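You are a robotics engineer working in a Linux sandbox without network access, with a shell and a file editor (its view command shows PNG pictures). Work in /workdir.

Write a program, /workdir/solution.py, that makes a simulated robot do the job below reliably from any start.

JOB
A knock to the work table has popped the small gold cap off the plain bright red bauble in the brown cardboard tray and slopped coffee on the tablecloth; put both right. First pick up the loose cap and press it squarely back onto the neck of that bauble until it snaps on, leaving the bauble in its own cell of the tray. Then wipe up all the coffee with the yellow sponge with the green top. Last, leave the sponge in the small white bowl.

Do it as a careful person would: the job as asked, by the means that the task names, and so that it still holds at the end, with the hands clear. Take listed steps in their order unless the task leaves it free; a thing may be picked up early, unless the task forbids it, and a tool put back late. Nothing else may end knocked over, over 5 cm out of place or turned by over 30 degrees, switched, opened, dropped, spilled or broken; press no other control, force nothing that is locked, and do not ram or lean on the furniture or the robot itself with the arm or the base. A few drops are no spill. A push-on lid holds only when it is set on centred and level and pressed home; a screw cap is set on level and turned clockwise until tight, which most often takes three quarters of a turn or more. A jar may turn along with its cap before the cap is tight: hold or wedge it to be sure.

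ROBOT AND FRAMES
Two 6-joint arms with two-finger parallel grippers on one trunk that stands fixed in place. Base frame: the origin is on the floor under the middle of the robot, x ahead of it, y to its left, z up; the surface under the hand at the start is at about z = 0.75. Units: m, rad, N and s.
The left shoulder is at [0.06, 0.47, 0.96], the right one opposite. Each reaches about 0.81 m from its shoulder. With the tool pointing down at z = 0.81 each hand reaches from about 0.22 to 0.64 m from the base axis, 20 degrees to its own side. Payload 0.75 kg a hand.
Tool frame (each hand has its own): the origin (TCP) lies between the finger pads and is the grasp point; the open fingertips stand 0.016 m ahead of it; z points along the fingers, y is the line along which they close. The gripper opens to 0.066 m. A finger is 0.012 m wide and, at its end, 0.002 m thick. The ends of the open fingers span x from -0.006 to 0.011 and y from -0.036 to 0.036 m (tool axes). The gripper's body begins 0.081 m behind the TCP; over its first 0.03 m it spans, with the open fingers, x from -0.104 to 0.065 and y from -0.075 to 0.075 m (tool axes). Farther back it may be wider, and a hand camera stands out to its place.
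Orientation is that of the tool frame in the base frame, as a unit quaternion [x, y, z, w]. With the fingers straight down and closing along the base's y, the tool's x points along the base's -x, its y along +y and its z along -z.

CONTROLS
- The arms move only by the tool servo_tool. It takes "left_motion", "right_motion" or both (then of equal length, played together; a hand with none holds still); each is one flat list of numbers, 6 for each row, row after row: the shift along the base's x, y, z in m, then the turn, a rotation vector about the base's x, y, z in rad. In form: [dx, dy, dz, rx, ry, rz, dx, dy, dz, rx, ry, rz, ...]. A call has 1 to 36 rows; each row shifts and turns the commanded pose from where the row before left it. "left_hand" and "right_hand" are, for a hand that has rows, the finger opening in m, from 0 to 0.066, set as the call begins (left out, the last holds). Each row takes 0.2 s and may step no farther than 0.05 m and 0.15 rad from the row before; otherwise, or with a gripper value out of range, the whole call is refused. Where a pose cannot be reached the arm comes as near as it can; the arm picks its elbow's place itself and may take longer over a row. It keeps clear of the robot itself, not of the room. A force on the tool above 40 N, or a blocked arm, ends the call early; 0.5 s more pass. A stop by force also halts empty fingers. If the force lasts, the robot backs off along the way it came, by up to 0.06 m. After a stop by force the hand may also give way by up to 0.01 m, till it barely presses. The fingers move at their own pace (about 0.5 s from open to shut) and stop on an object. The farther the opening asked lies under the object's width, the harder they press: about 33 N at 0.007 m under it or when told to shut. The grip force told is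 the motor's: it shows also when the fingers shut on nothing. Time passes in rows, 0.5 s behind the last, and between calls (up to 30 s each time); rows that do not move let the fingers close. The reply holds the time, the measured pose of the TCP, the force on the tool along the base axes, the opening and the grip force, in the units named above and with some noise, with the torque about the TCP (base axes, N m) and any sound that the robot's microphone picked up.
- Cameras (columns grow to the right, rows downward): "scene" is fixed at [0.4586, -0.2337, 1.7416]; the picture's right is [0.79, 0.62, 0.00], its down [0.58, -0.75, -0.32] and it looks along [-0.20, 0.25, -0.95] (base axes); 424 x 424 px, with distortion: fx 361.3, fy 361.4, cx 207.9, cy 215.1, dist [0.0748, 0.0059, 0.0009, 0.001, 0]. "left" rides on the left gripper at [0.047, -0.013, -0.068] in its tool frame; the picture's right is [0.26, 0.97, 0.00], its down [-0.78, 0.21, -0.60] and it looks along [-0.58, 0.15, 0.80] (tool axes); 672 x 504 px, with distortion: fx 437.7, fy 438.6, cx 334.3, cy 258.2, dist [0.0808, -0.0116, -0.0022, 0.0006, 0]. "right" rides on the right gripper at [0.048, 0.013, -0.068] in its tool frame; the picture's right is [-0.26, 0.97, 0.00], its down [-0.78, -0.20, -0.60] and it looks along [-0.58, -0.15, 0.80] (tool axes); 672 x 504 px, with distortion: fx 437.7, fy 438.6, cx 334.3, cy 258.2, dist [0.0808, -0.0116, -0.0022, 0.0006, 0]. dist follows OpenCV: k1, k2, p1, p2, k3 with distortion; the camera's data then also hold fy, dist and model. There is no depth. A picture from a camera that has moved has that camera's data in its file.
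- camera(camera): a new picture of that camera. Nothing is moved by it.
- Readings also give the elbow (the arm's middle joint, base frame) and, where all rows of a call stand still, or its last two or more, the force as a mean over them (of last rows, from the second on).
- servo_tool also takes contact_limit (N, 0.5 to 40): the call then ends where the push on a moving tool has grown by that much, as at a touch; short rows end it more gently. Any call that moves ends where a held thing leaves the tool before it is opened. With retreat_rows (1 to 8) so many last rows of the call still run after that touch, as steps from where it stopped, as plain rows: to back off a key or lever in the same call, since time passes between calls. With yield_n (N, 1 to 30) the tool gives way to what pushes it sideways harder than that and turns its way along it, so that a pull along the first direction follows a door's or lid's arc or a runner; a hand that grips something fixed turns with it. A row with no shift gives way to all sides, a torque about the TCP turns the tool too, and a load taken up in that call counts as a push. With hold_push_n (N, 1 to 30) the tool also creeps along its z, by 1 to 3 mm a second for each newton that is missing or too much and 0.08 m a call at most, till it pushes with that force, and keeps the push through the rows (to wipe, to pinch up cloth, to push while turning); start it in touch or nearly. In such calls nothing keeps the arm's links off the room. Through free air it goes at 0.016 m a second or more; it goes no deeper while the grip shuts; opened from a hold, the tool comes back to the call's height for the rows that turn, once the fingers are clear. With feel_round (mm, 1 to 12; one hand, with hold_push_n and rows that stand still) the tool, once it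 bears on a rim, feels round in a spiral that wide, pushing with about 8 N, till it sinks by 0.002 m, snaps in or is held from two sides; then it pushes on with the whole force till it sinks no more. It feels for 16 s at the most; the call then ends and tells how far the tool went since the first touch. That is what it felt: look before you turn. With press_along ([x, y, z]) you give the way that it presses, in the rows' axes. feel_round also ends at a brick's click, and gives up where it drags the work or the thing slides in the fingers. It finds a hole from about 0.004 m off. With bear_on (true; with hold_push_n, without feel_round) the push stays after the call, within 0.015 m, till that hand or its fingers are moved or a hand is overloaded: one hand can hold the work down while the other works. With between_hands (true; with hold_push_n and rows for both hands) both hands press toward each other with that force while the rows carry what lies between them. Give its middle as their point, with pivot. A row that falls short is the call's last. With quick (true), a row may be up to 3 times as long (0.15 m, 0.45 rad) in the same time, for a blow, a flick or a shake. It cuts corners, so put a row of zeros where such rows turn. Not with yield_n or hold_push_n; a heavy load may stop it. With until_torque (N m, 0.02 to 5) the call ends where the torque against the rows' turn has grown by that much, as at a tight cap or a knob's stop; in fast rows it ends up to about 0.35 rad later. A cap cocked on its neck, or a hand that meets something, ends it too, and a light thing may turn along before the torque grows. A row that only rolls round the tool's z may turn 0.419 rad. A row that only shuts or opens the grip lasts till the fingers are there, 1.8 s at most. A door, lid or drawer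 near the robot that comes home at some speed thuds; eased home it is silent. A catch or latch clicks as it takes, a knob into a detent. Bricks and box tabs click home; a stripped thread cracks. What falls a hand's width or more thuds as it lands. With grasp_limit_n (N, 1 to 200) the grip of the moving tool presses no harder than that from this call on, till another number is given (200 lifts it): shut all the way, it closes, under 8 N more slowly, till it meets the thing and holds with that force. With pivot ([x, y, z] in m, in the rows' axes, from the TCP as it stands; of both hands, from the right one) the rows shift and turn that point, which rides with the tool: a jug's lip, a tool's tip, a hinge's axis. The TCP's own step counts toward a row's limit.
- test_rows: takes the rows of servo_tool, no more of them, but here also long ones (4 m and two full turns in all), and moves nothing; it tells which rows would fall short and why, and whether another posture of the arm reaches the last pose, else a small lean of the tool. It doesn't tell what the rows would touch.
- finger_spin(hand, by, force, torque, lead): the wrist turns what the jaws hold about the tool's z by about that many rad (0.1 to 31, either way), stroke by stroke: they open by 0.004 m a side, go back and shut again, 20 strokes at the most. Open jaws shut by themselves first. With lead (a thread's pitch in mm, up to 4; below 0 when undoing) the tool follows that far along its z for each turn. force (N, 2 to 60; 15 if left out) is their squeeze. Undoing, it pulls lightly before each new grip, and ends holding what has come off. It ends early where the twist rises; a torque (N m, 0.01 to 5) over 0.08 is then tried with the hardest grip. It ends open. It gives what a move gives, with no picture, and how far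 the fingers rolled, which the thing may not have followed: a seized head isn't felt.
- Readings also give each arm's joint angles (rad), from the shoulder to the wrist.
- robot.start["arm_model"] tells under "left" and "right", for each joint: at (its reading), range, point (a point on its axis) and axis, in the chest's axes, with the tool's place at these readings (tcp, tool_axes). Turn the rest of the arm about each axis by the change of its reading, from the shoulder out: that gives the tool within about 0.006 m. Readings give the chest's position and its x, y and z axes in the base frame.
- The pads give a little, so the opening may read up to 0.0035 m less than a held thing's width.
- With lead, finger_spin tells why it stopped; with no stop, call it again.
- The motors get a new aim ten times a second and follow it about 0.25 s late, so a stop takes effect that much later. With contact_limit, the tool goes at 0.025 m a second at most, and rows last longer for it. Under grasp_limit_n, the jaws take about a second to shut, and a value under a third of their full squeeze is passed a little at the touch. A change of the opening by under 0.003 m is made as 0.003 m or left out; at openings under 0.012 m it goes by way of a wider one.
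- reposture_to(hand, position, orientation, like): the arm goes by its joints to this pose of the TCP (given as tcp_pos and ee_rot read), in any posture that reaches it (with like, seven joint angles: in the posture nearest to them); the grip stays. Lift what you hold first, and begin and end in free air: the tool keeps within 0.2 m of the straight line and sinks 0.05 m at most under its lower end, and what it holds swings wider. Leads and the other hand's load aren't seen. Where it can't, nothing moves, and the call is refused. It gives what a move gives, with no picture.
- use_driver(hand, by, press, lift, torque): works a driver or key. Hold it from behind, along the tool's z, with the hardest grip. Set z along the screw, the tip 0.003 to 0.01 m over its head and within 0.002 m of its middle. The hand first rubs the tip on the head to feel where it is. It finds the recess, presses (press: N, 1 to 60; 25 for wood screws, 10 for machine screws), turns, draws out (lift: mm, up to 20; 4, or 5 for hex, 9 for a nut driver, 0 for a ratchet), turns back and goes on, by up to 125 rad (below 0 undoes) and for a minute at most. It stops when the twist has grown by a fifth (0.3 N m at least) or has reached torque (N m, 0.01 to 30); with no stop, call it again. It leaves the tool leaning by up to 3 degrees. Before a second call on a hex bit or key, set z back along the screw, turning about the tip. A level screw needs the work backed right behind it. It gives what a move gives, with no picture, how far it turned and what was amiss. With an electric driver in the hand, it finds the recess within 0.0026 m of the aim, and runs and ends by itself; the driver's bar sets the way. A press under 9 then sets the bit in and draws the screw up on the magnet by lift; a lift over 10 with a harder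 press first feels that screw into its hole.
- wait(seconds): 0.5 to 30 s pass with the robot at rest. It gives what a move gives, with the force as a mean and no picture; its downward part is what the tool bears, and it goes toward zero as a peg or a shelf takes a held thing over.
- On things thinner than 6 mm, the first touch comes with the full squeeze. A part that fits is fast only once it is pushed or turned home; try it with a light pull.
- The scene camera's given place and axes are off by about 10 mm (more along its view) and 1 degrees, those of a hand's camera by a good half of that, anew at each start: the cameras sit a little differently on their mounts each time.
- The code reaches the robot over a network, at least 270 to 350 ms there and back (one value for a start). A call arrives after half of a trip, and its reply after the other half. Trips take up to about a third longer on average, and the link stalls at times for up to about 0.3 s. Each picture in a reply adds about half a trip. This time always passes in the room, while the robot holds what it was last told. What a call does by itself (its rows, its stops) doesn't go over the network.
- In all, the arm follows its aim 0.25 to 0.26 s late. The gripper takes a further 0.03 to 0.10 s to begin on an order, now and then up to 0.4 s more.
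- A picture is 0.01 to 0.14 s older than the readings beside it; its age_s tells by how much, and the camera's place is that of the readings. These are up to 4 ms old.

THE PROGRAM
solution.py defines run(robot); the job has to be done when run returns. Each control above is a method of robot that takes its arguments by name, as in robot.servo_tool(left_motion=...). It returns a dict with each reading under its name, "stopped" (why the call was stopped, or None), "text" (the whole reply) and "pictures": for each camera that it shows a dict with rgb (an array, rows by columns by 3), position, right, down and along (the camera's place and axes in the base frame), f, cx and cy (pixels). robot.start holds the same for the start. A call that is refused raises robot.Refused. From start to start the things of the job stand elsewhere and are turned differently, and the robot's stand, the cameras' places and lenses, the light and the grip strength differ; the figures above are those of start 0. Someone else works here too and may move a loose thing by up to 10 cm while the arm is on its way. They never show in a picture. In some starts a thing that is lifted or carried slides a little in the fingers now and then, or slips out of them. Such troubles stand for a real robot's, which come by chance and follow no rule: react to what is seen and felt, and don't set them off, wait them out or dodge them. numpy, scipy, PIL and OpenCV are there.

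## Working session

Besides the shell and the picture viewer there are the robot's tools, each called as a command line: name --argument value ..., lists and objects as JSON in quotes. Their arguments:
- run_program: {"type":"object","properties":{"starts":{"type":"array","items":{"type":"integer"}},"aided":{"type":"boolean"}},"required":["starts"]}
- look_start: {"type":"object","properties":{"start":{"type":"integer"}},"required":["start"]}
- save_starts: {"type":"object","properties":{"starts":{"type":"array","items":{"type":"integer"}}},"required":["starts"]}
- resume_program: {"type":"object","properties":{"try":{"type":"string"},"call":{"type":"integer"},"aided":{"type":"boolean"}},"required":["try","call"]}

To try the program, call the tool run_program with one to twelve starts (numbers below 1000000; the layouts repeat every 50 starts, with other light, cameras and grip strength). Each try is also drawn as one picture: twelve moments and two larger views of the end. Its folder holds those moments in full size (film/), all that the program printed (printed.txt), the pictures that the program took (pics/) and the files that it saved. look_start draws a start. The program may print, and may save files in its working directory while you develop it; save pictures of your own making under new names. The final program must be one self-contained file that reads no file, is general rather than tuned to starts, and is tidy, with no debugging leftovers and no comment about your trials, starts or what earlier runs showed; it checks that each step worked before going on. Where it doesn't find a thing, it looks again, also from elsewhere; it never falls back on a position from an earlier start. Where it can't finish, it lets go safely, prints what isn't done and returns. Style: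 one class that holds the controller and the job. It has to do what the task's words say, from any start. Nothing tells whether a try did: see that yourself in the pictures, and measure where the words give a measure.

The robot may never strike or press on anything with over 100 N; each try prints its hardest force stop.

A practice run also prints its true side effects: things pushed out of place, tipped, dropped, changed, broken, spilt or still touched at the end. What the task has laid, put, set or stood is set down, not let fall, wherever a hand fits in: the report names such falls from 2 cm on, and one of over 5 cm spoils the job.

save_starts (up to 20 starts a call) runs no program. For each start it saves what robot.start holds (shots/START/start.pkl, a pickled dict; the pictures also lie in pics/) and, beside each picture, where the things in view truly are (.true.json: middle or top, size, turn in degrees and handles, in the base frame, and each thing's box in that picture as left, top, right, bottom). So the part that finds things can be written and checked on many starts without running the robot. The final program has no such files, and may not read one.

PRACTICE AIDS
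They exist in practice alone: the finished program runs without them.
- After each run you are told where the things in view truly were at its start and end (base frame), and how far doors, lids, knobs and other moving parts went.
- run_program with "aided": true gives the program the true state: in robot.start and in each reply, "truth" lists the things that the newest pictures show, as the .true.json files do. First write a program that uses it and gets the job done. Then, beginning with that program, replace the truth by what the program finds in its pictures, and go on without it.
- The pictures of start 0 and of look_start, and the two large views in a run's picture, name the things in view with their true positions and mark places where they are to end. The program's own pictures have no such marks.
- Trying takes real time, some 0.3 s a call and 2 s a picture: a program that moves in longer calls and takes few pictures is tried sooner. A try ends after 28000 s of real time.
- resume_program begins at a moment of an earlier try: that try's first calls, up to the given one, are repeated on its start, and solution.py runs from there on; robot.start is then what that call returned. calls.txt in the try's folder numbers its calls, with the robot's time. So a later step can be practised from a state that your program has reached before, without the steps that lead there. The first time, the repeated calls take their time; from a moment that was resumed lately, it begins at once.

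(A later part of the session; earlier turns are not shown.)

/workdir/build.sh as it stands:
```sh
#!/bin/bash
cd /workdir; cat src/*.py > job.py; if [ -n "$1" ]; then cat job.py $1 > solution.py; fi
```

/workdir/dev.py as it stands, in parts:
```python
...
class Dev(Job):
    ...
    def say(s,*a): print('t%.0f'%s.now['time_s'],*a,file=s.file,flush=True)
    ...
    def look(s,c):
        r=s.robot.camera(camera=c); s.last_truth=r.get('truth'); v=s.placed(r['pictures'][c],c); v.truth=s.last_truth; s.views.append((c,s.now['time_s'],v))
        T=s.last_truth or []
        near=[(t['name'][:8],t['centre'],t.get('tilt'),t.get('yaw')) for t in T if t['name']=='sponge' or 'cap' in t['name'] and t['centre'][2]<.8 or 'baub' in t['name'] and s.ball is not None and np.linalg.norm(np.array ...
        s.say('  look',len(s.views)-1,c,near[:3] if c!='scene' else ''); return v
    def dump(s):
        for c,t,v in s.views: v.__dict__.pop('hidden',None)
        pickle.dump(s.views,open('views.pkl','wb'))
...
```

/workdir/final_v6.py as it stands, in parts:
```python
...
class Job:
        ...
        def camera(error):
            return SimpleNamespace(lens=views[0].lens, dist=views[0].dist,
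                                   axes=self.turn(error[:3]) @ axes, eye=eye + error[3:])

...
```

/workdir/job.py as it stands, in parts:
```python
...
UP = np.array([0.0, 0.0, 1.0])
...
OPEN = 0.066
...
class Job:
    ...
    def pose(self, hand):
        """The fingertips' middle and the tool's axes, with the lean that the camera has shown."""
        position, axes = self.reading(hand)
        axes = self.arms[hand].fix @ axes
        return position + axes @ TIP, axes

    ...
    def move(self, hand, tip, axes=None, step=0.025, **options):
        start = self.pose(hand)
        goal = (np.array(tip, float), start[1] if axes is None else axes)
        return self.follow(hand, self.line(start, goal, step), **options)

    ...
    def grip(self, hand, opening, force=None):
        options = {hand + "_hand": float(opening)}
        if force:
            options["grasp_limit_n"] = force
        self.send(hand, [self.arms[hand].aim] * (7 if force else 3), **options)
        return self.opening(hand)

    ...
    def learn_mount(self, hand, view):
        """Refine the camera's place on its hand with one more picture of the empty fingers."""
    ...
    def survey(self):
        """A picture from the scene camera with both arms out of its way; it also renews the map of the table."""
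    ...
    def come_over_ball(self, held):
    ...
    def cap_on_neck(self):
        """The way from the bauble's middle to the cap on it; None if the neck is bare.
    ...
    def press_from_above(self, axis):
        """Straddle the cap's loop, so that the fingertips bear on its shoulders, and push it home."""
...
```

```bash
cd /workdir && grep -n "press_from_above\|cap_on_neck\|!!\|TOUCH\|> " runs/080_start301/log.txt | cut -c1-170 | head -50; n=$(grep -n "> press_from_above" runs/080_start301/log.txt | head -1 | cut -d: -f1); sed -n "$((n-22)),$((n+24))p" runs/080_start301/log.txt | cut -c1-230; cat runs/080_start301/printed.txt
```

```text
4:t109 > locate (left spot_bauble red bauble None)
17:t124 > right_bare_neck ()
21:t126 > take_cap (left)
23:t129 > locate (left spot_cap cap None)
38:t142 > right_cap (left {cost=0.4319 tilt=0.9 way=[-866. -500.    0.] centre=[282.5 378.  758. ]})
56:t180 > press (left [0. 0. 0.])
60:t183 !! stopped in row 1 (left hand): the force on the tool passed its limit at 52 N (the readings are from after the stop); the commanded pose is now the mea
64:t187 > locate (left spot_bauble red bauble [323.2 273.9 784.1])
73:t195 > right_bare_neck ()
77:t198 > take_cap (left)
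79:t200 > locate (left spot_cap cap [296.4 386.  749.6])
109:t245 > set_cap_on ([-2.2  0.   1.1])
125:t268 TOUCH False off [ 0.5 -0.8  0.5] aim [-1.6  0.1 35. ] held [-4.   0.   1.1] F [-6.7  4.6 10.6]
135:t278 TOUCH False off [ 0.5 -0.3  0.2] aim [-1.1  0.1 35. ] held [-4.4  0.   1.1] F [-3.3  3.1 10.8]
150:t299 TOUCH False off [-0.4  0.2  0.3] aim [-0.5  0.3 35. ] held [-4.4  0.   1.1] F [-9.4  5.7 10.9]
163:t315 TOUCH False off [ 0.3 -0.6 -0. ] aim [-1.3  0.8 35. ] held [-4.4  0.   1.1] F [-5.9  3.8 12.3]
181:t343 TOUCH False off [ 1.  -0.5  0.1] aim [-1.4  0.9 35. ] held [-4.4  0.   1.1] F [-9.6  8.6 10.6]
194:t360 TOUCH False off [ 0.4 -0.6  0.2] aim [-1.4  1.7 35. ] held [-4.4  0.   1.1] F [-9.   7.8  8.9]
204:t370 TOUCH False off [ 0.2 -0.2  0.2] aim [-1.   1.2 35. ] held [-4.4  0.   1.1] F [-3.3 -0.3 11.9]
217:t386 TOUCH False off [ 0.6  0.4 -0.5] aim [-1.   1.4 35. ] held [-4.4  0.   1.1] F [-2.5  3.1 10.4]
223:t391 > set_down (left [223.9 274.9 783.8])
227:t400 > press (left [0. 0. 0.])
235:t407 > locate (left spot_bauble red bauble [323.9 274.9 783.8])
244:t414 > right_bare_neck ()
248:t418 > set_upright ([ 40.6  47.5 998. ] 0.0325)
257:t433 > take_cap (left)
259:t436 > locate (left spot_cap cap [372. 364. 750.])
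286:t474 > set_cap_on ([-0.6  0.   1.4])
296:t484 TOUCH False off [ 0.1  0.1 -0.7] aim [-0.5  0.6 35. ] held [-1.8  0.   1.4] F [-7.1  6.8 11.5]
314:t511 TOUCH False off [ 0.3 -0.2 -0.9] aim [ 0.4  0.2 35. ] held [-2.1  0.   1.4] F [-11.1   7.3   9.2]
327:t528 TOUCH False off [ 0.3  0.7 -0.7] aim [ 0.2  0.4 35. ] held [-2.1  0.   1.4] F [-4.6  3.8  8.6]
337:t538 TOUCH False off [-0.3  0.  -0.7] aim [-0.1  0.3 35. ] held [-2.1  0.   1.4] F [-5.4  3.7  9.5]
349:t552 TOUCH False off [-1.4 -0.4 -0.8] aim [ 0.4  0.6 35. ] held [-2.1  0.   1.4] F [-4.7  1.  11.4]
359:t562 TOUCH False off [-1.1  0.3 -0.8] aim [ 0.5 -0.7 35. ] held [-2.1  0.   1.4] F [-6.1  5.6  8.5]
370:t575 TOUCH False off [-0.1  0.2 -1.3] aim [ 0.4 -0.6 35. ] held [-2.1  0.   1.4] F [-6.1  6.8  9.5]
382:t589 TOUCH False off [-0.7  0.1 -0.9] aim [ 0.3 -0.2 35. ] held [-2.1  0.   1.4] F [-7.5  6.5  8.2]
395:t606 TOUCH False off [ 0.2  0.2 -0.9] aim [ 0.8 -0.2 35. ] held [-2.1  0.   1.4] F [-2.1  1.6  8.9]
409:t624 TOUCH False off [-1.3  0.  -0.7] aim [ 0.5 -0.3 35. ] held [-2.1  0.   1.4] F [-1.6  3.3  8. ]
421:t639 TOUCH False off [-0.3  0.3 -0.9] aim [ 0.1 -0.6 35. ] held [-2.1  0.   1.4] F [-7.8  5.5 11.7]
434:t655 TOUCH False off [-0.6  0.  -0.6] aim [ 0.7  0.2 35. ] held [-2.1  0.   1.4] F [-6.7  3.7 10.7]
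436:t658 > set_down (left [224.7 271.4 784. ])
440:t667 > press (left [0. 0. 0.])
448:t674 > locate (left spot_bauble red bauble [324.7 271.4 784. ])
457:t682 > right_bare_neck ()
461:t684 > set_upright ([ 49.2 -33.9 998.2] 0.0325)
467:t696 !! stopped in row 2 (left hand): the held thing left the tool; the commanded pose is now the measured one
472:t700 > set_upright ([ 75.1 225.8 971.3] 0.0325)
482:t718 > set_upright ([  2.4 -90.3 995.9] 0.0325)
495:t747 > set_upright ([ 18.8  87.  996. ] 0.0325)
502:t763 > take_cap (left)
t2387    . l [316.3 273.9 816.2] F [-5.8  3.1  7.2] w 14.5 g 33 q [ 37  11 124   1  46  35]  
t2387 TOUCH True off [-2.1  2.4 -3.9] aim [ 1.4  1.  34.9] held [-4.   0.   1.2] F [-5.8  3.1  7.2]
t2387 > press (left [   0.    0. 6000.])
t2388    . l [314.8 273.9 815.9] F [ 3.  -2.3 10.9] w 14.5 g 33 q [ 37  11 124   1  46  34]  
t2388 press True
t2388 > press (left [    0.     0. 10000.])
t2389    . l [314.1 274.4 815.2] F [ 4.1 -3.  13. ] w 14.5 g 33 q [ 37  11 124   1  46  34]  
t2389 press True
t2389 > press (left [0. 0. 0.])
t2391    . l [313.3 274.6 815.9] F [ 2.4 -1.3 -1.7] w 14.5 g 33 q [ 37  11 124   1  47  34]  
t2391 press True
t2392    . l [314.4 273.8 815.8] F [ 2.2 -2.9 -3.1] w 30.4 g 0 q [ 37  11 124   1  46  34]  
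t2392 set_cap_on True
t2395    . l [323.6 269.9 864.1] F [-1.9  1.4 -1.6] w 30.4 g 0 q [ 38   4 121  -2  52  37]  
t2400    . l [322.3 270.6 878.5] F [-6.2  7.1  1.8] w 30.4 g 0 q [ 39   6 116  -3  61 -49]  
t2400   look 221 left [('plain ba', [0.324, 0.277, 0.786], 9, -107.0), ('sponge', [0.263, -0.196, 0.766], None, None), ('bauble c', [0.318, 0.278, 0.824], 9, -53.0)]
t2400 find_vertical {up=[ 18.5  27.6 999.4] doubt=0.004748}
t2403    . l [326.1 266.2 871.8] F [-0.4  0.8  2.9] w 30.4 g 0 q [ 38   6 118   0  57 -52]  
t2403   look 222 left [('plain ba', [0.324, 0.277, 0.786], 9, -107.0), ('sponge', [0.263, -0.196, 0.766], None, None), ('bauble c', [0.318, 0.278, 0.824], 9, -53.0)]
t2406    . l [311.9 278.5 859.3] F [ 5.8 -3.7  2.4] w 30.4 g 0 q [ 37  -2 131   1  42 -54]  
t2406   look 223 left [('plain ba', [0.324, 0.277, 0.786], 9, -107.0), ('sponge', [0.263, -0.196, 0.766], None, None), ('bauble c', [0.318, 0.278, 0.824], 9, -53.0)]
t2406 cap_on_neck [-171.    63.6  983.2]
t2406 > press_from_above ([-171.    63.6  983.2])
t2409    . l [311.1 278.8 847.9] F [ 1.6 -1.  -4.6] w 24.4 g 0 q [ 40   1 130  -4  41 -49]  
t2412    . l [315.8 276.5 838.8] F [ 6.8 -6.9 -1.3] w 24.4 g 0 q [ 39   3 130  -4  39 -49]  
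t2414    . l [315.6 277.8 838.4] F [ 3.2 -1.9 -1.5] w 24.4 g 0 q [ 39   3 130  -4  39 -49]  
t2416    . l [314.6 277.4 837.8] F [-0.4 -2.5 -2.5] w 24.4 g 0 q [ 39   3 130  -4  39 -49]  
t2418    . l [314.8 277.1 837.4] F [ 2.5 -2.  -1.6] w 24.4 g 0 q [ 39   3 130  -4  39 -49]  
t2420    . l [316.4 276.4 840.7] F [-2.   1.8 -2.6] w 24.4 g 0 q [ 39   3 130  -4  39 -49]  
t2422    . l [316.  276.4 838.3] F [ 8.1 -6.6 -0.8] w 24.4 g 0 q [ 39   3 130  -4  39 -49]  
t2424    . l [316.  276.4 838.5] F [ 5.7 -6.   0.1] w 24.4 g 0 q [ 39   3 130  -4  39 -49]  
t2426    . l [314.3 278.  836.8] F [-1.1  0.7 -5. ] w 24.4 g 0 q [ 39   3 131  -4  39 -49]  
t2429    . l [306.1 286.5 833.4] F [-3.2  2.7 -5. ] w 24.4 g 0 q [ 39   5 128  -4  46 -49]  
t2431    . l [300.6 294.7 836.6] F [-5.2  4.1 -5.3] w 24.4 g 0 q [ 39   7 125  -5  53 -49]  
t2434    . l [295.9 303.5 838.2] F [-5.4  5.9 -4.3] w 24.4 g 0 q [ 39   9 122  -6  60 -48]  
t2436    . l [296.7 302.7 838.7] F [-7.4  4.8 -4.8] w 9.0 g 0 q [ 39   9 122  -6  60 -48]  
t2437    . l [290.9 313.9 835.7] F [-10.2   7.8   0.7] w 9.0 g 0 q [ 39  13 119  -7  66 -47]  
t2437 > press (left [0. 0. 0.])
t2439    . l [292.9 319.  850.2] F [-7.6  6.1 -4.7] w 9.0 g 0 q [ 39  13 117  -8  72 -46]  
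t2439 press True
t2441    . l [297.1 323.1 868.6] F [-7.2  4.6 -2.1] w 9.0 g 0 q [ 39  13 113  -9  78 -44]  
t2443    . l [297.5 322.8 868.7] F [-5.2  4.2 -1.1] w 24.0 g 0 q [ 39  13 113  -9  78 -44]  
t2447    . l [324.2 279.2 874.7] F [-3.8  1.9 -2.2] w 24.0 g 0 q [ 37   5 118  -1  59 -50]  
t2449    . l [326.  274.5 891.5] F [ 5.7 -4.5  3.1] w 24.0 g 0 q [ 37   3 117   0  61 -53]  
t2449   look 224 left [('plain ba', [0.324, 0.277, 0.786], 9, -107.0), ('sponge', [0.263, -0.196, 0.766], None, None), ('bauble c', [0.318, 0.278, 0.824], 9, -53.0)]
t2449 find_vertical {up=[  -2.    -2.6 1000. ] doubt=0.004837}
t2452    . l [323.5 275.4 869.7] F [-0.7  1.2 -5.1] w 24.0 g 0 q [ 37   5 119   0  58 -53]  
CRASH RuntimeError('the cap did not snap on')
```

```bash
cd /workdir && cat src/15_arm.py | sed -n 1,152p; sed -n 1,75p src/00_head.py; for k in 082 084 085; do for d in runs/${k}_*; do echo == $d; tail -22 $d/solution.py | cut -c1-200; cat $d/printed.txt | head -20 | cut -c1-400; done; done
```

```text
    # ------------------------------------------------------------- the arms

    def reading(self, hand):
        return (np.array(self.now[hand + "_tcp_pos"], float),
                Rotation.from_quat(self.now[hand + "_ee_rot"]).as_matrix())

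    def pose(self, hand):
        """The fingertips' middle and the tool's axes, with the lean that the camera has shown."""
        position, axes = self.reading(hand)
        axes = self.arms[hand].fix @ axes
        return position + axes @ TIP, axes

    def opening(self, hand):
        return self.now[hand + "_grip_width"]

    def forward(self, arm, angles):
        rotation, shift, hinges, points = np.eye(3), np.zeros(3), [], []
        for hinge, point, angle in zip(arm.hinges, arm.points, angles - arm.zero):
            hinge, point = rotation @ hinge, rotation @ point + shift
            step = self.turn(hinge * angle)
            rotation, shift = step @ rotation, step @ (shift - point) + point
            hinges.append(hinge)
            points.append(point)
        position = rotation @ arm.tcp + shift
        jacobian = np.vstack([np.cross(hinges, position - np.array(points)).T, np.array(hinges).T])
        return position, rotation @ arm.tool, jacobian

    def inverse(self, arm, position, axes, angles):
        for _ in range(12):
            here, facing, jacobian = self.forward(arm, angles)
            error = np.r_[position - here, self.turn_of(axes @ facing.T)]
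            if np.abs(error).max() < 1e-6:
                break
            step = np.linalg.solve(jacobian.T @ jacobian + 1e-6 * np.eye(6), jacobian.T @ error)
            angles = angles + np.clip(step, -0.3, 0.3)
        return angles

    def joints(self, hand):
        coarse = np.array(self.now[hand + "_joint angles"], float)[JOINTS]
        return self.inverse(self.arms[hand], *self.reading(hand), coarse)

    def send(self, hand, aims, **options):
        """Play a list of commanded poses; False if the robot ended the call early."""
        arm = self.arms[hand]
        rows = []
        for position, axes in aims:
            step = np.r_[position - arm.aim[0], self.turn_of(axes @ arm.aim[1].T)]
            parts = 1 + int(max(np.linalg.norm(step[:3]) / 0.049, np.linalg.norm(step[3:]) / 0.148))
            rows += [step / parts] * parts
            arm.aim = (position, axes)
        for first in range(0, len(rows), 36):
            motion = [float(value) for value in np.ravel(rows[first:first + 36])]
            self.now.update(self.robot.servo_tool(**{hand + "_motion": motion}, **options))
            self.snapped |= "snap" in self.now["text"].partition("heard:")[2]
            if self.now["stopped"]:
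                self.lose_aim(hand)
                return False
        return True

    def lose_aim(self, hand):
        """After a stop the commanded pose is known only to lie near the tool, so the offsets are learnt anew."""
        arm = self.arms[hand]
        arm.aim, arm.lag[:, 0] = self.reading(hand), 0
        arm.doubt[:, 0, 0] += 0.012 ** 2

    def steer(self, hand, path, learn=True, rest=True, **options):
        """Lead the joints along a path, each command ahead of its joint by that joint's friction."""
        arm = self.arms[hand]
        first = before = self.joints(hand)
        lead, aims = np.zeros(6), []
        for angles in path:
            lead, before = np.clip(lead + (angles - before) / 0.0007, -1, 1), angles
            aims.append(self.forward(arm, angles + arm.lag[:, 0] + lead * arm.lag[:, 1])[:2])
        if rest:
            aims += [aims[-1]] * 3 + [self.forward(arm, path[-1] + arm.lag[:, 0])[:2]]
        if not self.send(hand, aims, **options):
            return False
        travel = np.abs(path[-1] - first).max()
        arm.doubt += np.diag([0.0002 + 0.03 * travel, 0.0001 + 0.002 * travel]) ** 2
        for joint, miss in enumerate(path[-1] - self.joints(hand)):
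            if learn and rest and abs(lead[joint]) > 0.9 and abs(miss) < 0.1:
                sense, doubt = np.array([1.0, lead[joint]]), arm.doubt[joint]
                gain = doubt @ sense / (sense @ doubt @ sense + (0.0018 + 0.01 * travel) ** 2)
                arm.lag[joint] += gain * miss
                doubt -= np.outer(gain, sense @ doubt)
        arm.lag = np.c_[np.clip(arm.lag[:, 0], -0.08, 0.08), np.clip(arm.lag[:, 1], 0.3 * PLAY, 1.8 * PLAY)]
        return True

    def follow(self, hand, poses, **options):
        """Lead the fingertips through poses, as near to them as the elbow stays bent."""
        arm, path = self.arms[hand], [self.joints(hand)]
        for tip, axes in poses:
            position, facing = tip - axes @ TIP, arm.fix.T @ axes
            wrist = position - WRIST * facing[:, 2] - arm.points[1]
            position -= self.unit(wrist) * max(np.linalg.norm(wrist) - STRETCH, 0)
            path.append(self.inverse(arm, position, facing, path[-1]))
        return self.steer(hand, path[1:], **options)

    def line(self, start, goal, step):
        """Poses along a straight way that begins and ends gently."""
        shift, turn = goal[0] - start[0], self.turn_of(goal[1] @ start[1].T)
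        count = 2 + int(max(np.linalg.norm(shift) / step, np.linalg.norm(turn) / 0.09))
        shares = (1 - np.cos(np.pi * np.arange(1, count + 1) / count)) / 2
        return [(start[0] + share * shift, self.turn(share * turn) @ start[1]) for share in shares]

    def move(self, hand, tip, axes=None, step=0.025, **options):
        start = self.pose(hand)
        goal = (np.array(tip, float), start[1] if axes is None else axes)
        return self.follow(hand, self.line(start, goal, step), **options)

    def settle(self, hand, tip, axes, tolerance, tries=5, **options):
        """Move again and again till the fingertips rest near enough to a place."""
        for _ in range(tries):
            if not self.move(hand, tip, axes, **options):
                return False
            if np.linalg.norm(self.pose(hand)[0] - tip) < tolerance:
                break
        return True

    def travel(self, hand, tip, axes=DOWNWARD, **options):
        """Go up, across above everything on the table, and down; a load that only shifts doesn't end the way."""
        goal = (np.array(tip, float), axes)
        for _ in range(4):
            stops = [self.pose(hand), goal]
            if np.linalg.norm((goal[0] - stops[0][0])[:2]) > 0.02:
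                stops[1:1] = [(np.r_[place[:2], TRAVEL_Z], facing) for place, facing in stops if place[2] < TRAVEL_Z]
            poses = [pose for leg in zip(stops, stops[1:]) for pose in self.line(*leg, 0.025)]
            if self.follow(hand, poses, **options):
                return
            if "left the tool" not in self.now["stopped"]:
                break
        raise RuntimeError("the arm was stopped on its way")

    def point(self, hand, offset):
        """The place of a point that rides with the fingertips, and how each joint moves it."""
        arm = self.arms[hand]
        position, axes, jacobian = self.forward(arm, self.joints(hand))
        lever = arm.fix @ axes @ (TIP + offset)
        return position + lever, jacobian[:3] + np.cross(jacobian[3:].T, lever).T

    def dip(self, hand, offset, height, learn=False, **options):
        """Raise or lower a point by the shoulder alone, so that friction holds the other joints still."""
        angles = self.joints(hand)
        place, jacobian = self.point(hand, offset)
        change = np.eye(6)[1] * (height - place[2]) / jacobian[2, 1]
        return self.steer(hand, [angles + share * change for share in (0.25, 0.5, 0.75, 1)], learn=learn, **options)

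    def touch(self, hand, offset, height):
        """Lower a point till it bears with a few newtons on what lies at that height."""
        lever = self.point(hand, offset)[1][2, 1]
        self.dip(hand, offset, height - np.clip(6.0 * lever ** 2 / STIFFNESS[1], 0.004, 0.006), rest=False)

"""Cap the red bauble, wipe up the coffee and leave the sponge in the bowl."""
from itertools import chain, cycle, product
from types import SimpleNamespace

import cv2
import numpy as np
from scipy.ndimage import binary_closing, binary_fill_holes, gaussian_filter, map_coordinates
from scipy.optimize import least_squares
from scipy.spatial import cKDTree
from scipy.spatial.transform import Rotation

UP = np.array([0.0, 0.0, 1.0])
AHEAD = np.array([1.0, 0.0, 0.0])
NOWHERE = np.zeros(3)
DOWNWARD = np.diag([-1.0, 1.0, -1.0])
CROSSWISE = np.array([[0.0, 1.0, 0.0], [1.0, 0.0, 0.0], [0.0, 0.0, -1.0]])
JOINTS = [0, 1, 3, 4, 5, 6]
TABLE_Z = 0.75

# The fingers in the tool frame; y counts outward from a pad's face.
TIP = np.array([0.0036, 0.0, 0.016])
FINGER_EDGES = (
    ((0.0095, 0.0042, 0.0110), (0.0142, 0.0142, -0.0120)),
    ((0.0072, -0.0001, 0.0160), (0.0000, -0.0001, 0.0160)),
    ((-0.0020, 0.0001, 0.0140), (-0.0129, 0.0031, -0.0160)),
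)
PLAY = np.array([0.003, 0.015, 0.009, 0.003, 0.005, 0.003])
STIFFNESS = np.array([120.0, 200.0, 260.0, 40.0, 37.0, 40.0])
OPEN = 0.066
REACH = 0.59
LEAST_REACH = {"left": 0.31, "right": 0.22}
WRIST = 0.2
STRETCH = 0.6
TRAVEL_Z = 0.88
OUTLOOKS = ((0.28, 0.45), (0.28, 0.3), (0.4, 0.3), (0.4, 0.15), (0.28, 0.15), (0.28, 0.0), (0.4, 0.0))

CAP_RADIUS = 0.008
CAP_HEIGHT = 0.0085
CAP_TILTS = (0.0, 0.9, 2.06)
PETAL_RADIUS = 0.009
PETAL_DROP = 0.003
BALL_RADIUS = 0.030
BALL_Z = 0.784
NECK_RISE = 0.035
CROWN_RISE = 0.033
NECK_RADIUS = 0.0066
BORE_RADIUS = 0.00615
AIMS = 0.0001 * np.array([(-11, 2, 0), (-11, 3, 0), (-7, 2, 0), (-11, 2, 0), (-15, 3, 0), (-11, 6, 0), (-11, -1, 0),
                          (1, 2, 0), (-22, 2, 0), (-4, 11, 0), (-17, -7, 0), (-4, -7, 0), (-17, 11, 0)])
SPONGE = (0.093, 0.0632, 0.032)
SPONGE_CORNER = 0.008
SPONGE_HOLD = 0.008
SQUEEZE = 0.030
OVERHANG = 0.024
BOWL_RADIUS = 0.050
BOWL_HEIGHT = 0.049
BOWL_LEEWAY = 0.066


class Job:
    """The controller of both arms and the steps of the job."""

== runs/082_start301
    send=s.send
    def spy(h,aims,**k):
        r=send(h,aims,**k); T=[]
        for c in (h,'scene'):
            s.look(c); T+=s.last_truth or []
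        D={t['name'][-6:]:(np.array(t['centre'])*1e3).round().astype(int).tolist() for t in T if 'bowl' in t['name'] or t['name']=='sponge'}
        s.say('PUT tip',s.pose(h)[0]*1e3,D); return r
    s.say('> put_sponge',s.bowl.centre*1e3)
    if 'truth' in s.robot.start: s.send=spy
    Job.put_sponge(s,hand,*a); s.__dict__.pop('send',None)
Dev.put_sponge=_put
import traceback
def run(robot):
    J=Dev(robot)
    try: drive(J,robot)
    except Exception as e: J.say('CRASH',traceback.format_exc()); print('CRASH',repr(e))
    finally: J.dump()
def drive(J,robot):
    for i in range(2):
        J.move('left',J.pose('left')[0]+.03*UP); v=J.look('left'); p,a=J.reading('left')
        print((v.tcp-p)@a*1e3, J.turn_of(v.read_tool@a.T)*1e3)
    print(J.arms['left'].given_mount[1]*1e3)
[0.1 0.2 0.3] [ 0.2  1.9 -2.9]
[0.  0.4 0.2] [ 0.7 -0.  -0.6]
[ 46.7 -13.1 -68. ]
== runs/084_start301
        r=send(h,aims,**k); T=[]
        for c in (h,'scene'):
            s.look(c); T+=s.last_truth or []
        D={t['name'][-6:]:(np.array(t['centre'])*1e3).round().astype(int).tolist() for t in T if 'bowl' in t['name'] or t['name']=='sponge'}
        s.say('PUT tip',s.pose(h)[0]*1e3,D); return r
    s.say('> put_sponge',s.bowl.centre*1e3)
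    if 'truth' in s.robot.start: s.send=spy
    Job.put_sponge(s,hand,*a); s.__dict__.pop('send',None)
Dev.put_sponge=_put
import traceback
def run(robot):
    J=Dev(robot)
    try: drive(J,robot)
    except Exception as e: J.say('CRASH',traceback.format_exc()); print('CRASH',repr(e))
    finally: J.dump()
def drive(J,robot):
    h='left'; ball=np.array([.324,.278,.784]); J.survey(); J.travel(h,ball+.09*UP); J.move(h,ball+.09*UP,CROSSWISE)
    for ax in ((0,0,1),(-.171,.064,.983),(-.25,.0,.97),(0,.25,.97),(0,-.25,.97),(.25,0,.97)):
        axis=J.unit(ax); axes=J.along(axis); top=ball+.046*axis
        J.move(h,top+.03*axis,axes,left_hand=.024); J.move(h,top,axes)
        print(ax,(J.pose(h)[0]-top)*1e3,np.round(np.array(J.now['left_joint angles'])*57.3),[l[:250] for l in J.now['text'].split('\n') if not l.startswith(('left_','right_','chest','time_s'))])
        J.move(h,ball+.09*UP,CROSSWISE)
(0, 0, 1) [-0.3 -1.   1.6] [ 37.   9.   0. 123.   0.  48. -54.] ["left joints allow a turn about the tool's z of: [2.094, -4.014]"]
(-0.171, 0.064, 0.983) [-1.9  0.7 -0.5] [ 39.   3.   0. 134.  -5.  34. -47.] ["left joints allow a turn about the tool's z of: [2.269, -3.84]"]
(-0.25, 0.0, 0.97) [-2.8  0.5 -0.7] [ 45.   3.   0. 135. -17.  34. -31.] ["left joints allow a turn about the tool's z of: [2.443, -3.491]"]
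(0, 0.25, 0.97) [-1.  -0.1 -0.8] [ 26.   5.   0. 131.  20.  40. -78.] ["left joints allow a turn about the tool's z of: [1.571, -4.363]"]
(0, -0.25, 0.97) [-0.  -1.2  1.3] [ 45.  16.   0. 114. -12.  60. -39.] ["left joints allow a turn about the tool's z of: [2.269, -3.665]"]
(0.25, 0, 0.97) [1.4 0.7 0.4] [ 30.  18.   0. 111.   8.  64. -64.] ["left joints allow a turn about the tool's z of: [1.92, -4.189]"]
== runs/085_start301
        s.say('PUT tip',s.pose(h)[0]*1e3,D); return r
    s.say('> put_sponge',s.bowl.centre*1e3)
    if 'truth' in s.robot.start: s.send=spy
    Job.put_sponge(s,hand,*a); s.__dict__.pop('send',None)
Dev.put_sponge=_put
import traceback
def run(robot):
    J=Dev(robot)
    try: drive(J,robot)
    except Exception as e: J.say('CRASH',traceback.format_exc()); print('CRASH',repr(e))
    finally: J.dump()
def drive(J,robot):
    h='left'; J.survey(); p=J.bare_spot(h,np.array([.37,.40,.75]),.07); print(p)
    def wander():
        for d in ((0,0,.08),(.04,0,.05),(-.03,.03,.07),(0,-.03,.04),(.03,.02,.08),(0,0,.03)): J.move(h,p+np.array(d),DOWNWARD)
        print('lag',J.arms[h].lag[:,0]*1e3,'miss',(J.pose(h)[0]-p)*1e3)
    J.travel(h,p+.08*UP); wander(); wander()
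    for k in (dict(contact_limit=15),dict(contact_limit=15),{},{}):
        J.move(h,p+.01*UP,DOWNWARD)
        J.move(h,p-.06*UP,DOWNWARD,.004,learn=False,**k); print(J.now['stopped'][:330] if J.now['stopped'] else None,(J.pose(h)[0]-p)*1e3,J.now['left_force'])
        J.send(h,[J.arms[h].aim]*5); print('  rest',(J.pose(h)[0]-p)*1e3,J.now['left_force'])
        wander()
[0.4 0.4 0.8]
lag [  8.5  10.3 -15.1 -17.   -3.6  17.6] miss [-1.2  3.  30.6]
lag [  7.3  10.8 -15.7 -18.1  -3.3  17.7] miss [-1.7  0.2 30.4]
stopped in row 7 (left hand): the force on the tool changed by as much as was asked; the commanded pose now lies on the row's line, as far along as the tool got [-0.6 -0.3 -0.6] [0.2, -0.2, 3.2]
  rest [-0.6 -0.4 -0.5] [-1.0, -0.5, 1.4]
lag [  5.8   6.2 -17.4 -15.6  -4.7  26.8] miss [-2.2 -0.1 30.2]
stopped in row 7 (left hand): the force on the tool changed by as much as was asked; the commanded pose now lies on the row's line, as far along as the tool got [-0.2 -0.9 -0.4] [-0.9, 1.2, 3.3]
  rest [-0.3 -0.9 -0.3] [0.0, 1.3, 0.5]
lag [  6.6   1.4 -15.9 -12.8 -13.6  34.6] miss [-2.1  0.4 30.2]
stopped in row 9 (left hand): the force on the tool passed its limit at 52 N (the readings are from after the stop); the commanded pose is now the measured one [-0.5 -0.2 -0.4] [0.6, 1.9, 5.8]
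  rest [-0.5 -0.2 -0.3] [0.4, 1.0, 4.2]
lag [  6.6  -7.4 -19.2 -11.7 -12.   34. ] miss [-1.3 -0.5 29. ]
stopped in row 9 (left hand): the force on the tool passed its limit at 52 N (the readings are from after the stop); the commanded pose is now the measured one [ 1.8 -0.5 -0.5] [0.7, -0.5, 5.2]
  rest [ 1.7 -0.5 -0.5] [0.0, 0.0, 3.7]
lag [  8.2 -13.2 -20.1 -16.  -13.8  47.8] miss [-0.6 -0.4 29.6]
```

```bash
cd /workdir && cat > solution.py <<'E'
import numpy as np
def run(robot):
    s=robot.start
    print({k:s[k] for k in s if k.startswith('left_') and 'joint' not in k}); print([l for l in s['text'].split('\n') if not l.startswith(('left_','right_','chest','time_s'))])
    r=robot.camera(camera='left')
    for t in r['truth']:
        if 'baub' in t['name'] and np.linalg.norm(np.array(t['centre'][:2])-[.324,.30])<.075: print({k:v for k,v in t.items() if k in('name','centre','tilt','yaw')})
E
```

```text
(no output)
```

resume_program --try "090_start386" --call 71 --aided true

```text
start 386: the program ran to its end; ended at 145 s after 1 calls; force stops 0; side effects: sponge was laid on the spill, not wiped over it; picture: runs/091_start386/film.png
truly, at the start (base frame, m): plain bauble middle [0.324, 0.278, 0.786], turned -90.0 degrees; sponge middle [0.254, -0.352, 0.766]; weighing bowl middle [0.393, -0.268, 0.774], turned -142.0 degrees; bauble cap middle [0.324, 0.134, 0.823], turned -90.0 degrees; bauble cap middle [0.324, 0.206, 0.823], turned -90.0 degrees; bauble cap middle [0.396, 0.134, 0.823], turned -90.0 degrees; bauble cap middle [0.324, 0.062, 0.823], turned -90.0 degrees; bauble cap middle [0.396, 0.206, 0.823], turned -90.0 degrees; plain bauble middle [0.324, 0.134, 0.786], turned -90.0 degrees; plain bauble middle [0.324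, 0.206, 0.786], turned -90.0 degrees; plain bauble middle [0.396, 0.134, 0.786], turned -90.0 degrees; plain bauble middle [0.324, 0.062, 0.786], turned -90.0 degrees; bauble cap middle [0.396, 0.278, 0.823], turned -90.0 degrees; plain bauble middle [0.396, 0.206, 0.786], turned -90.0 degrees; bauble tray middle [0.36, 0.17, 0.764], turned -90.0 degrees; plain bauble middle [0.396, 0.278, 0.786], turned -90.0 degrees
truly, at the end (base frame, m): plain bauble middle [0.331, 0.281, 0.786], turned -81.0 degrees; sponge middle [0.254, -0.352, 0.766]; weighing bowl middle [0.393, -0.268, 0.774], turned -142.0 degrees; bauble cap middle [0.321, 0.278, 0.823], turned -60.0 degrees; bauble cap middle [0.324, 0.206, 0.823], turned -90.0 degrees; bauble cap middle [0.396, 0.278, 0.823], turned -90.0 degrees; plain bauble middle [0.324, 0.206, 0.786], turned -90.0 degrees; plain bauble middle [0.396, 0.278, 0.786], turned -90.0 degrees; bauble cap middle [0.396, 0.206, 0.823], turned -90.0 degrees; plain bauble middle [0.396, 0.206, 0.786], turned -90.0 degrees; bauble tray middle [0.36, 0.17, 0.764], turned -90.0 degrees; bauble cap middle [0.324, 0.134, 0.823], turned -90.0 degrees; plain bauble middle [0.324, 0.134, 0.786], turned -90.0 degrees; bauble cap middle [0.396, 0.134, 0.823], turned -90.0 degrees; plain bauble middle [0.396, 0.134, 0.786], turned -90.0 degrees; clear acrylic blank middle [0.495, 0.235, 0.751], turned -90.0 degrees
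truly, parts that move: kitchen scale tare button slides from 0 (shut) to 2 (open) mm: -0 at the start, -0 to -0 on the way, -0 at the end; engraver switch slides from 0 (shut) to 14 (open) mm: 0 at the start, 0 to 0 on the way, 0 at the end; cash box lid turns from 0 (shut) to 105 (open) degrees: -0 at the start, -0 to -0 on the way, -0 at the end; heat press lid turns from 0 (shut) to 65 (open) degrees: 65 at the start, 65 to 65 on the way, 65 at the end; turntable switch slides from 0 (shut) to 14 (open) mm: 0 at the start, 0 to 0 on the way, 0 at the end
{'left_tcp_pos': [0.3113, 0.2747, 0.8332], 'left_ee_rot': [0.699, 0.698, 0.09, 0.131], 'left_force': [4.2, -6.4, -2.3], 'left_ft_torque': [0.24, 0.22, 0.23], 'left_grip_width': 0.0257, 'left_grip_force': 0.1, 'left_elbow': [0.1138, 0.417, 1.2561]}
["left joints allow a turn about the tool's z of: [2.618, -3.491]"]
{'name': 'plain bauble', 'centre': [0.331, 0.281, 0.786], 'yaw': -81.0, 'tilt': 15}
{'name': 'bauble cap', 'centre': [0.321, 0.278, 0.823], 'yaw': -60.0, 'tilt': 15}
```

resume_program --try "090_start386" --call 72 --aided true

```text
start 386: the program ran to its end; ended at 148 s after 1 calls; force stops 0; side effects: plain bauble/cap is still touched; sponge was laid on the spill, not wiped over it; picture: runs/092_start386/film.png
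truly, at the start (base frame, m): plain bauble middle [0.324, 0.278, 0.786], turned -90.0 degrees; sponge middle [0.254, -0.352, 0.766]; weighing bowl middle [0.393, -0.268, 0.774], turned -142.0 degrees; bauble cap middle [0.324, 0.134, 0.823], turned -90.0 degrees; bauble cap middle [0.324, 0.206, 0.823], turned -90.0 degrees; bauble cap middle [0.396, 0.134, 0.823], turned -90.0 degrees; bauble cap middle [0.324, 0.062, 0.823], turned -90.0 degrees; bauble cap middle [0.396, 0.206, 0.823], turned -90.0 degrees; plain bauble middle [0.324, 0.134, 0.786], turned -90.0 degrees; plain bauble middle [0.324, 0.206, 0.786], turned -90.0 degrees; plain bauble middle [0.396, 0.134, 0.786], turned -90.0 degrees; plain bauble middle [0.324, 0.062, 0.786], turned -90.0 degrees; bauble cap middle [0.396, 0.278, 0.823], turned -90.0 degrees; plain bauble middle [0.396, 0.206, 0.786], turned -90.0 degrees; bauble tray middle [0.36, 0.17, 0.764], turned -90.0 degrees; plain bauble middle [0.396, 0.278, 0.786], turned -90.0 degrees
truly, at the end (base frame, m): plain bauble middle [0.33, 0.281, 0.786], turned -81.0 degrees; sponge middle [0.254, -0.352, 0.766]; weighing bowl middle [0.393, -0.268, 0.774], turned -142.0 degrees; bauble cap middle [0.319, 0.278, 0.823], turned -65.0 degrees; bauble cap middle [0.324, 0.206, 0.823], turned -90.0 degrees; bauble cap middle [0.396, 0.278, 0.823], turned -90.0 degrees; plain bauble middle [0.324, 0.206, 0.786], turned -90.0 degrees; plain bauble middle [0.396, 0.278, 0.786], turned -90.0 degrees; bauble cap middle [0.396, 0.206, 0.823], turned -90.0 degrees; plain bauble middle [0.396, 0.206, 0.786], turned -90.0 degrees; bauble tray middle [0.36, 0.17, 0.764], turned -90.0 degrees; bauble cap middle [0.324, 0.134, 0.823], turned -90.0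 degrees; plain bauble middle [0.324, 0.134, 0.786], turned -90.0 degrees; bauble cap middle [0.396, 0.134, 0.823], turned -90.0 degrees; plain bauble middle [0.396, 0.134, 0.786], turned -90.0 degrees; clear acrylic blank middle [0.495, 0.235, 0.751], turned -90.0 degrees
{'left_tcp_pos': [0.3112, 0.2747, 0.8332], 'left_ee_rot': [0.699, 0.698, 0.09, 0.131], 'left_force': [2.9, -2.2, -1.1], 'left_mean force': [2.69, -1.64, -0.22], 'left_ft_torque': [-0.09, -0.05, -0.01], 'left_grip_width': 0.0152, 'left_grip_force': 13.1, 'left_elbow': [0.1142, 0.4181, 1.2559]}
["left joints allow a turn about the tool's z of: [2.618, -3.491]"]
{'name': 'plain bauble', 'centre': [0.33, 0.281, 0.786], 'yaw': -81.0, 'tilt': 17}
{'name': 'bauble cap', 'centre': [0.319, 0.278, 0.823], 'yaw': -65.0, 'tilt': 17}
```

resume_program --try "090_start386" --call 73 --aided true

```text
start 386: the program ran to its end; ended at 152 s after 1 calls; force stops 0; side effects: plain bauble/cap is still touched; sponge was laid on the spill, not wiped over it; picture: runs/093_start386/film.png
truly, at the start (base frame, m): plain bauble middle [0.324, 0.278, 0.786], turned -90.0 degrees; sponge middle [0.254, -0.352, 0.766]; weighing bowl middle [0.393, -0.268, 0.774], turned -142.0 degrees; bauble cap middle [0.324, 0.134, 0.823], turned -90.0 degrees; bauble cap middle [0.324, 0.206, 0.823], turned -90.0 degrees; bauble cap middle [0.396, 0.134, 0.823], turned -90.0 degrees; bauble cap middle [0.324, 0.062, 0.823], turned -90.0 degrees; bauble cap middle [0.396, 0.206, 0.823], turned -90.0 degrees; plain bauble middle [0.324, 0.134, 0.786], turned -90.0 degrees; plain bauble middle [0.324, 0.206, 0.786], turned -90.0 degrees; plain bauble middle [0.396, 0.134, 0.786], turned -90.0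 degrees; plain bauble middle [0.324, 0.062, 0.786], turned -90.0 degrees; bauble cap middle [0.396, 0.278, 0.823], turned -90.0 degrees; plain bauble middle [0.396, 0.206, 0.786], turned -90.0 degrees; bauble tray middle [0.36, 0.17, 0.764], turned -90.0 degrees; plain bauble middle [0.396, 0.278, 0.786], turned -90.0 degrees
truly, at the end (base frame, m): plain bauble middle [0.332, 0.284, 0.786], turned -81.0 degrees; sponge middle [0.254, -0.352, 0.766]; weighing bowl middle [0.393, -0.268, 0.774], turned -142.0 degrees; bauble cap middle [0.328, 0.287, 0.823], turned -67.0 degrees; bauble cap middle [0.396, 0.278, 0.823], turned -90.0 degrees; bauble cap middle [0.324, 0.206, 0.823], turned -90.0 degrees; plain bauble middle [0.396, 0.278, 0.786], turned -90.0 degrees; plain bauble middle [0.324, 0.206, 0.786], turned -90.0 degrees; bauble cap middle [0.396, 0.206, 0.823], turned -90.0 degrees; plain bauble middle [0.396, 0.206, 0.786], turned -90.0 degrees; bauble tray middle [0.36, 0.17, 0.764], turned -90.0 degrees; bauble cap middle [0.324, 0.134, 0.823], turned -90.0 degrees; plain bauble middle [0.324, 0.134, 0.786], turned -90.0 degrees; bauble cap middle [0.396, 0.134, 0.823], turned -90.0 degrees; plain bauble middle [0.396, 0.134, 0.786], turned -90.0 degrees; clear acrylic blank middle [0.495, 0.235, 0.751], turned -90.0 degrees
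{'left_tcp_pos': [0.3273, 0.2829, 0.8337], 'left_ee_rot': [0.711, 0.701, -0.032, 0.028], 'left_force': [3.3, -4.1, 2.9], 'left_ft_torque': [0.1, 0.43, 0.05], 'left_grip_width': 0.0152, 'left_grip_force': 13.0, 'left_elbow': [0.1508, 0.413, 1.2461]}
["left joints allow a turn about the tool's z of: [1.92, -4.014]"]
{'name': 'plain bauble', 'centre': [0.332, 0.284, 0.786], 'yaw': -81.0, 'tilt': 9}
{'name': 'bauble cap', 'centre': [0.328, 0.287, 0.823], 'yaw': -67.0, 'tilt': 3}
```

resume_program --try "090_start386" --call 74 --aided true

```text
start 386: the program ran to its end; ended at 153 s after 1 calls; force stops 0; side effects: plain bauble/cap tipped; sponge was laid on the spill, not wiped over it; picture: runs/094_start386/film.png
truly, at the start (base frame, m): plain bauble middle [0.324, 0.278, 0.786], turned -90.0 degrees; sponge middle [0.254, -0.352, 0.766]; weighing bowl middle [0.393, -0.268, 0.774], turned -142.0 degrees; bauble cap middle [0.324, 0.134, 0.823], turned -90.0 degrees; bauble cap middle [0.324, 0.206, 0.823], turned -90.0 degrees; bauble cap middle [0.396, 0.134, 0.823], turned -90.0 degrees; bauble cap middle [0.324, 0.062, 0.823], turned -90.0 degrees; bauble cap middle [0.396, 0.206, 0.823], turned -90.0 degrees; plain bauble middle [0.324, 0.134, 0.786], turned -90.0 degrees; plain bauble middle [0.324, 0.206, 0.786], turned -90.0 degrees; plain bauble middle [0.396, 0.134, 0.786], turned -90.0 degrees; plain bauble middle [0.324, 0.062, 0.786], turned -90.0 degrees; bauble cap middle [0.396, 0.278, 0.823], turned -90.0 degrees; plain bauble middle [0.396, 0.206, 0.786], turned -90.0 degrees; bauble tray middle [0.36, 0.17, 0.764], turned -90.0 degrees; plain bauble middle [0.396, 0.278, 0.786], turned -90.0 degrees
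truly, at the end (base frame, m): plain bauble middle [0.332, 0.283, 0.786], turned -81.0 degrees; sponge middle [0.254, -0.352, 0.766]; weighing bowl middle [0.393, -0.268, 0.774], turned -142.0 degrees; bauble cap middle [0.317, 0.316, 0.805], turned 4.0 degrees; bauble cap middle [0.396, 0.278, 0.823], turned -90.0 degrees; bauble cap middle [0.324, 0.206, 0.823], turned -90.0 degrees; plain bauble middle [0.396, 0.278, 0.786], turned -90.0 degrees; plain bauble middle [0.324, 0.206, 0.786], turned -90.0 degrees; bauble cap middle [0.396, 0.206, 0.823], turned -90.0 degrees; plain bauble middle [0.396, 0.206, 0.786], turned -90.0 degrees; bauble tray middle [0.36, 0.17, 0.764], turned -90.0 degrees; bauble cap middle [0.324, 0.134, 0.823], turned -90.0 degrees; plain bauble middle [0.324, 0.134, 0.786], turned -90.0 degrees; bauble cap middle [0.396, 0.134, 0.823], turned -90.0 degrees; plain bauble middle [0.396, 0.134, 0.786], turned -90.0 degrees; clear acrylic blank middle [0.495, 0.235, 0.751], turned -90.0 degrees
{'left_tcp_pos': [0.3277, 0.2836, 0.8336], 'left_ee_rot': [0.712, 0.701, -0.03, 0.028], 'left_force': [2.6, -2.3, 0.9], 'left_mean force': [2.54, -1.6, 2.48], 'left_ft_torque': [0.16, 0.35, 0.0], 'left_grip_width': 0.0262, 'left_grip_force': 0.1, 'left_elbow': [0.1512, 0.4131, 1.2459]}
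["left joints allow a turn about the tool's z of: [1.92, -4.014]"]
{'name': 'plain bauble', 'centre': [0.332, 0.283, 0.786], 'yaw': -81.0, 'tilt': 7}
{'name': 'bauble cap', 'centre': [0.322, 0.299, 0.821], 'yaw': -12.0, 'tilt': 48}
```

```bash
cd /workdir && sed -n 175,183p src/15_arm.py; grep -n "def let_go" -A8 src/*.py; grep -n "set_upright" -A9 runs/061_start311/log.txt | cut -c1-220 | head -30
```

```text
    def let_go(self, hand, opening=OPEN):
        self.grip(hand, opening)
        self.arms[hand].laden = False

    def look(self, camera):
        return self.placed(self.robot.camera(camera=camera)["pictures"][camera], camera)

    def placed(self, picture, camera):
src/15_arm.py:176:    def let_go(self, hand, opening=OPEN):
src/15_arm.py-177-        self.grip(hand, opening)
src/15_arm.py-178-        self.arms[hand].laden = False
src/15_arm.py-179-
src/15_arm.py-180-    def look(self, camera):
src/15_arm.py-181-        return self.placed(self.robot.camera(camera=camera)["pictures"][camera], camera)
src/15_arm.py-182-
src/15_arm.py-183-    def placed(self, picture, camera):
src/15_arm.py-184-        """A picture with the best known place of its camera."""
91:t119 > set_upright ([152.6 -31.4 987.8] 0.0325)
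92-t122    . l [378.3 228.5 833.4] F [-0.4 -0.7 -2.4] w 25.5 g 0 q [35 25 97  3 67 34]  
93-t124    . l [374.8 230.3 817.5] F [-5.8  4.2 -2.4] w 25.5 g 0 q [35 26 99  3 64 34]  
94-t126    . l [374.3 229.7 815.6] F [-6.5  4.3 -2.4] w 25.5 g 0 q [35 27 98  3 64 34]  
95-t128    . l [374.9 229.4 815.9] F [-1.8  1.2 -0.6] w 12.0 g 12 q [35 27 98  4 64 34]  
96-t132    . l [371.4 229.2 817. ] F [ 5.7 -4.4 -1. ] w 11.8 g 15 q [ 38  21 107  -1  52  38]  
97-t134    . l [371.5 229.4 817. ] F [-0.5  1.7 -0.9] w 26.0 g 0 q [ 38  21 107  -1  52  38]  
98-t136    . l [376.7 230.1 853.8] F [-0.3 -0.8 -1.3] w 26.0 g 0 q [ 37  18 104  -1  59  37]  
99-t136   look 13 left []
100-t136 find_neck {axis=[   5.6   -4.8 1000. ] share=0.8333}
--
395:t502 > set_upright ([486.3  32.6 873.2] 0.035)
396-t505    . l [403.6 233.3 833.9] F [-2.1  0.6 -2.1] w 25.5 g 0 q [ 29  34  83  12  81 -63]  
397-t507    . l [396.2 233.7 815.6] F [ 1.3 -1.5 -1. ] w 25.5 g 0 q [ 30  35  86  12  78 -63]  
398-t510    . l [395.8 233.9 815.9] F [-1.8  0.9 -0.3] w 14.9 g 13 q [ 30  35  86  12  78 -63]  
399-t513    . l [378.3 229.6 823.1] F [ 5.9 -5.  -1.3] w 14.9 g 13 q [ 40  18 112  -6  45 -45]  
400-t516    . l [378.5 229.8 823.1] F [-1.2  2.3 -1.2] w 25.8 g 0 q [ 40  18 112  -6  45 -45]  
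401-t518    . l [378.8 234.1 862.5] F [-1.5  0.7 -1.7] w 25.8 g 0 q [ 37  17 104  -1  60 -51]  
402-t520    . l [379.9 232.3 874.1] F [ 3.2 -2.5 -1.3] w 25.8 g 0 q [ 37  16 103   0  62 -52]  
403-t520   look 57 left []
404-t520 find_vertical {up=[ -0.8 -35.6 999.4] doubt=0.008073}
```

```bash
cd /workdir && cat > devlean.py <<'E'
import traceback
def run(robot):
    robot.start.update({k:v for k,v in robot.wait(seconds=2).items() if k!='pictures'}); robot.start['pictures']={}
    J=Dev(robot)
    try: drive(J,robot)
    except Exception as e: J.say('CRASH',traceback.format_exc()); print('CRASH',repr(e))
    finally: J.dump()
def truth(J,tag):
    J.look('left'); print(tag,J.snapped,[(t['name'][-3:],t['centre'],t['tilt']) for t in J.last_truth if 'baub' in t['name'] and np.linalg.norm(np.array(t['centre'][:2])-J.ball[:2])<.04])
def prepare(J,ball):
    J.ball=np.array(ball); h='left'
    J.move(h,J.pose(h)[0]+.03*UP); J.grip(h,OPEN); J.survey(); J.come_over_ball(None)
    J.grip(h,.04); v=J.look(h); J.learn_mount(h,v); J.come_over_ball(None); J.grip(h,.03)
E
cat > devlean_a.py <<'E'
def drive(J,robot):
    prepare(J,[.331,.281,.784])
    for i in range(4):
        axis=J.cap_on_neck(); truth(J,'axis %s'%(None if axis is None else np.round(np.degrees(np.arccos(axis[2])))))
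        if axis is None or J.snapped: break
        J.press_from_above(axis)
E
cat devbase.py devlean.py devlean_a.py > dev.py; ./build.sh dev.py
```

```text
(no output)
```

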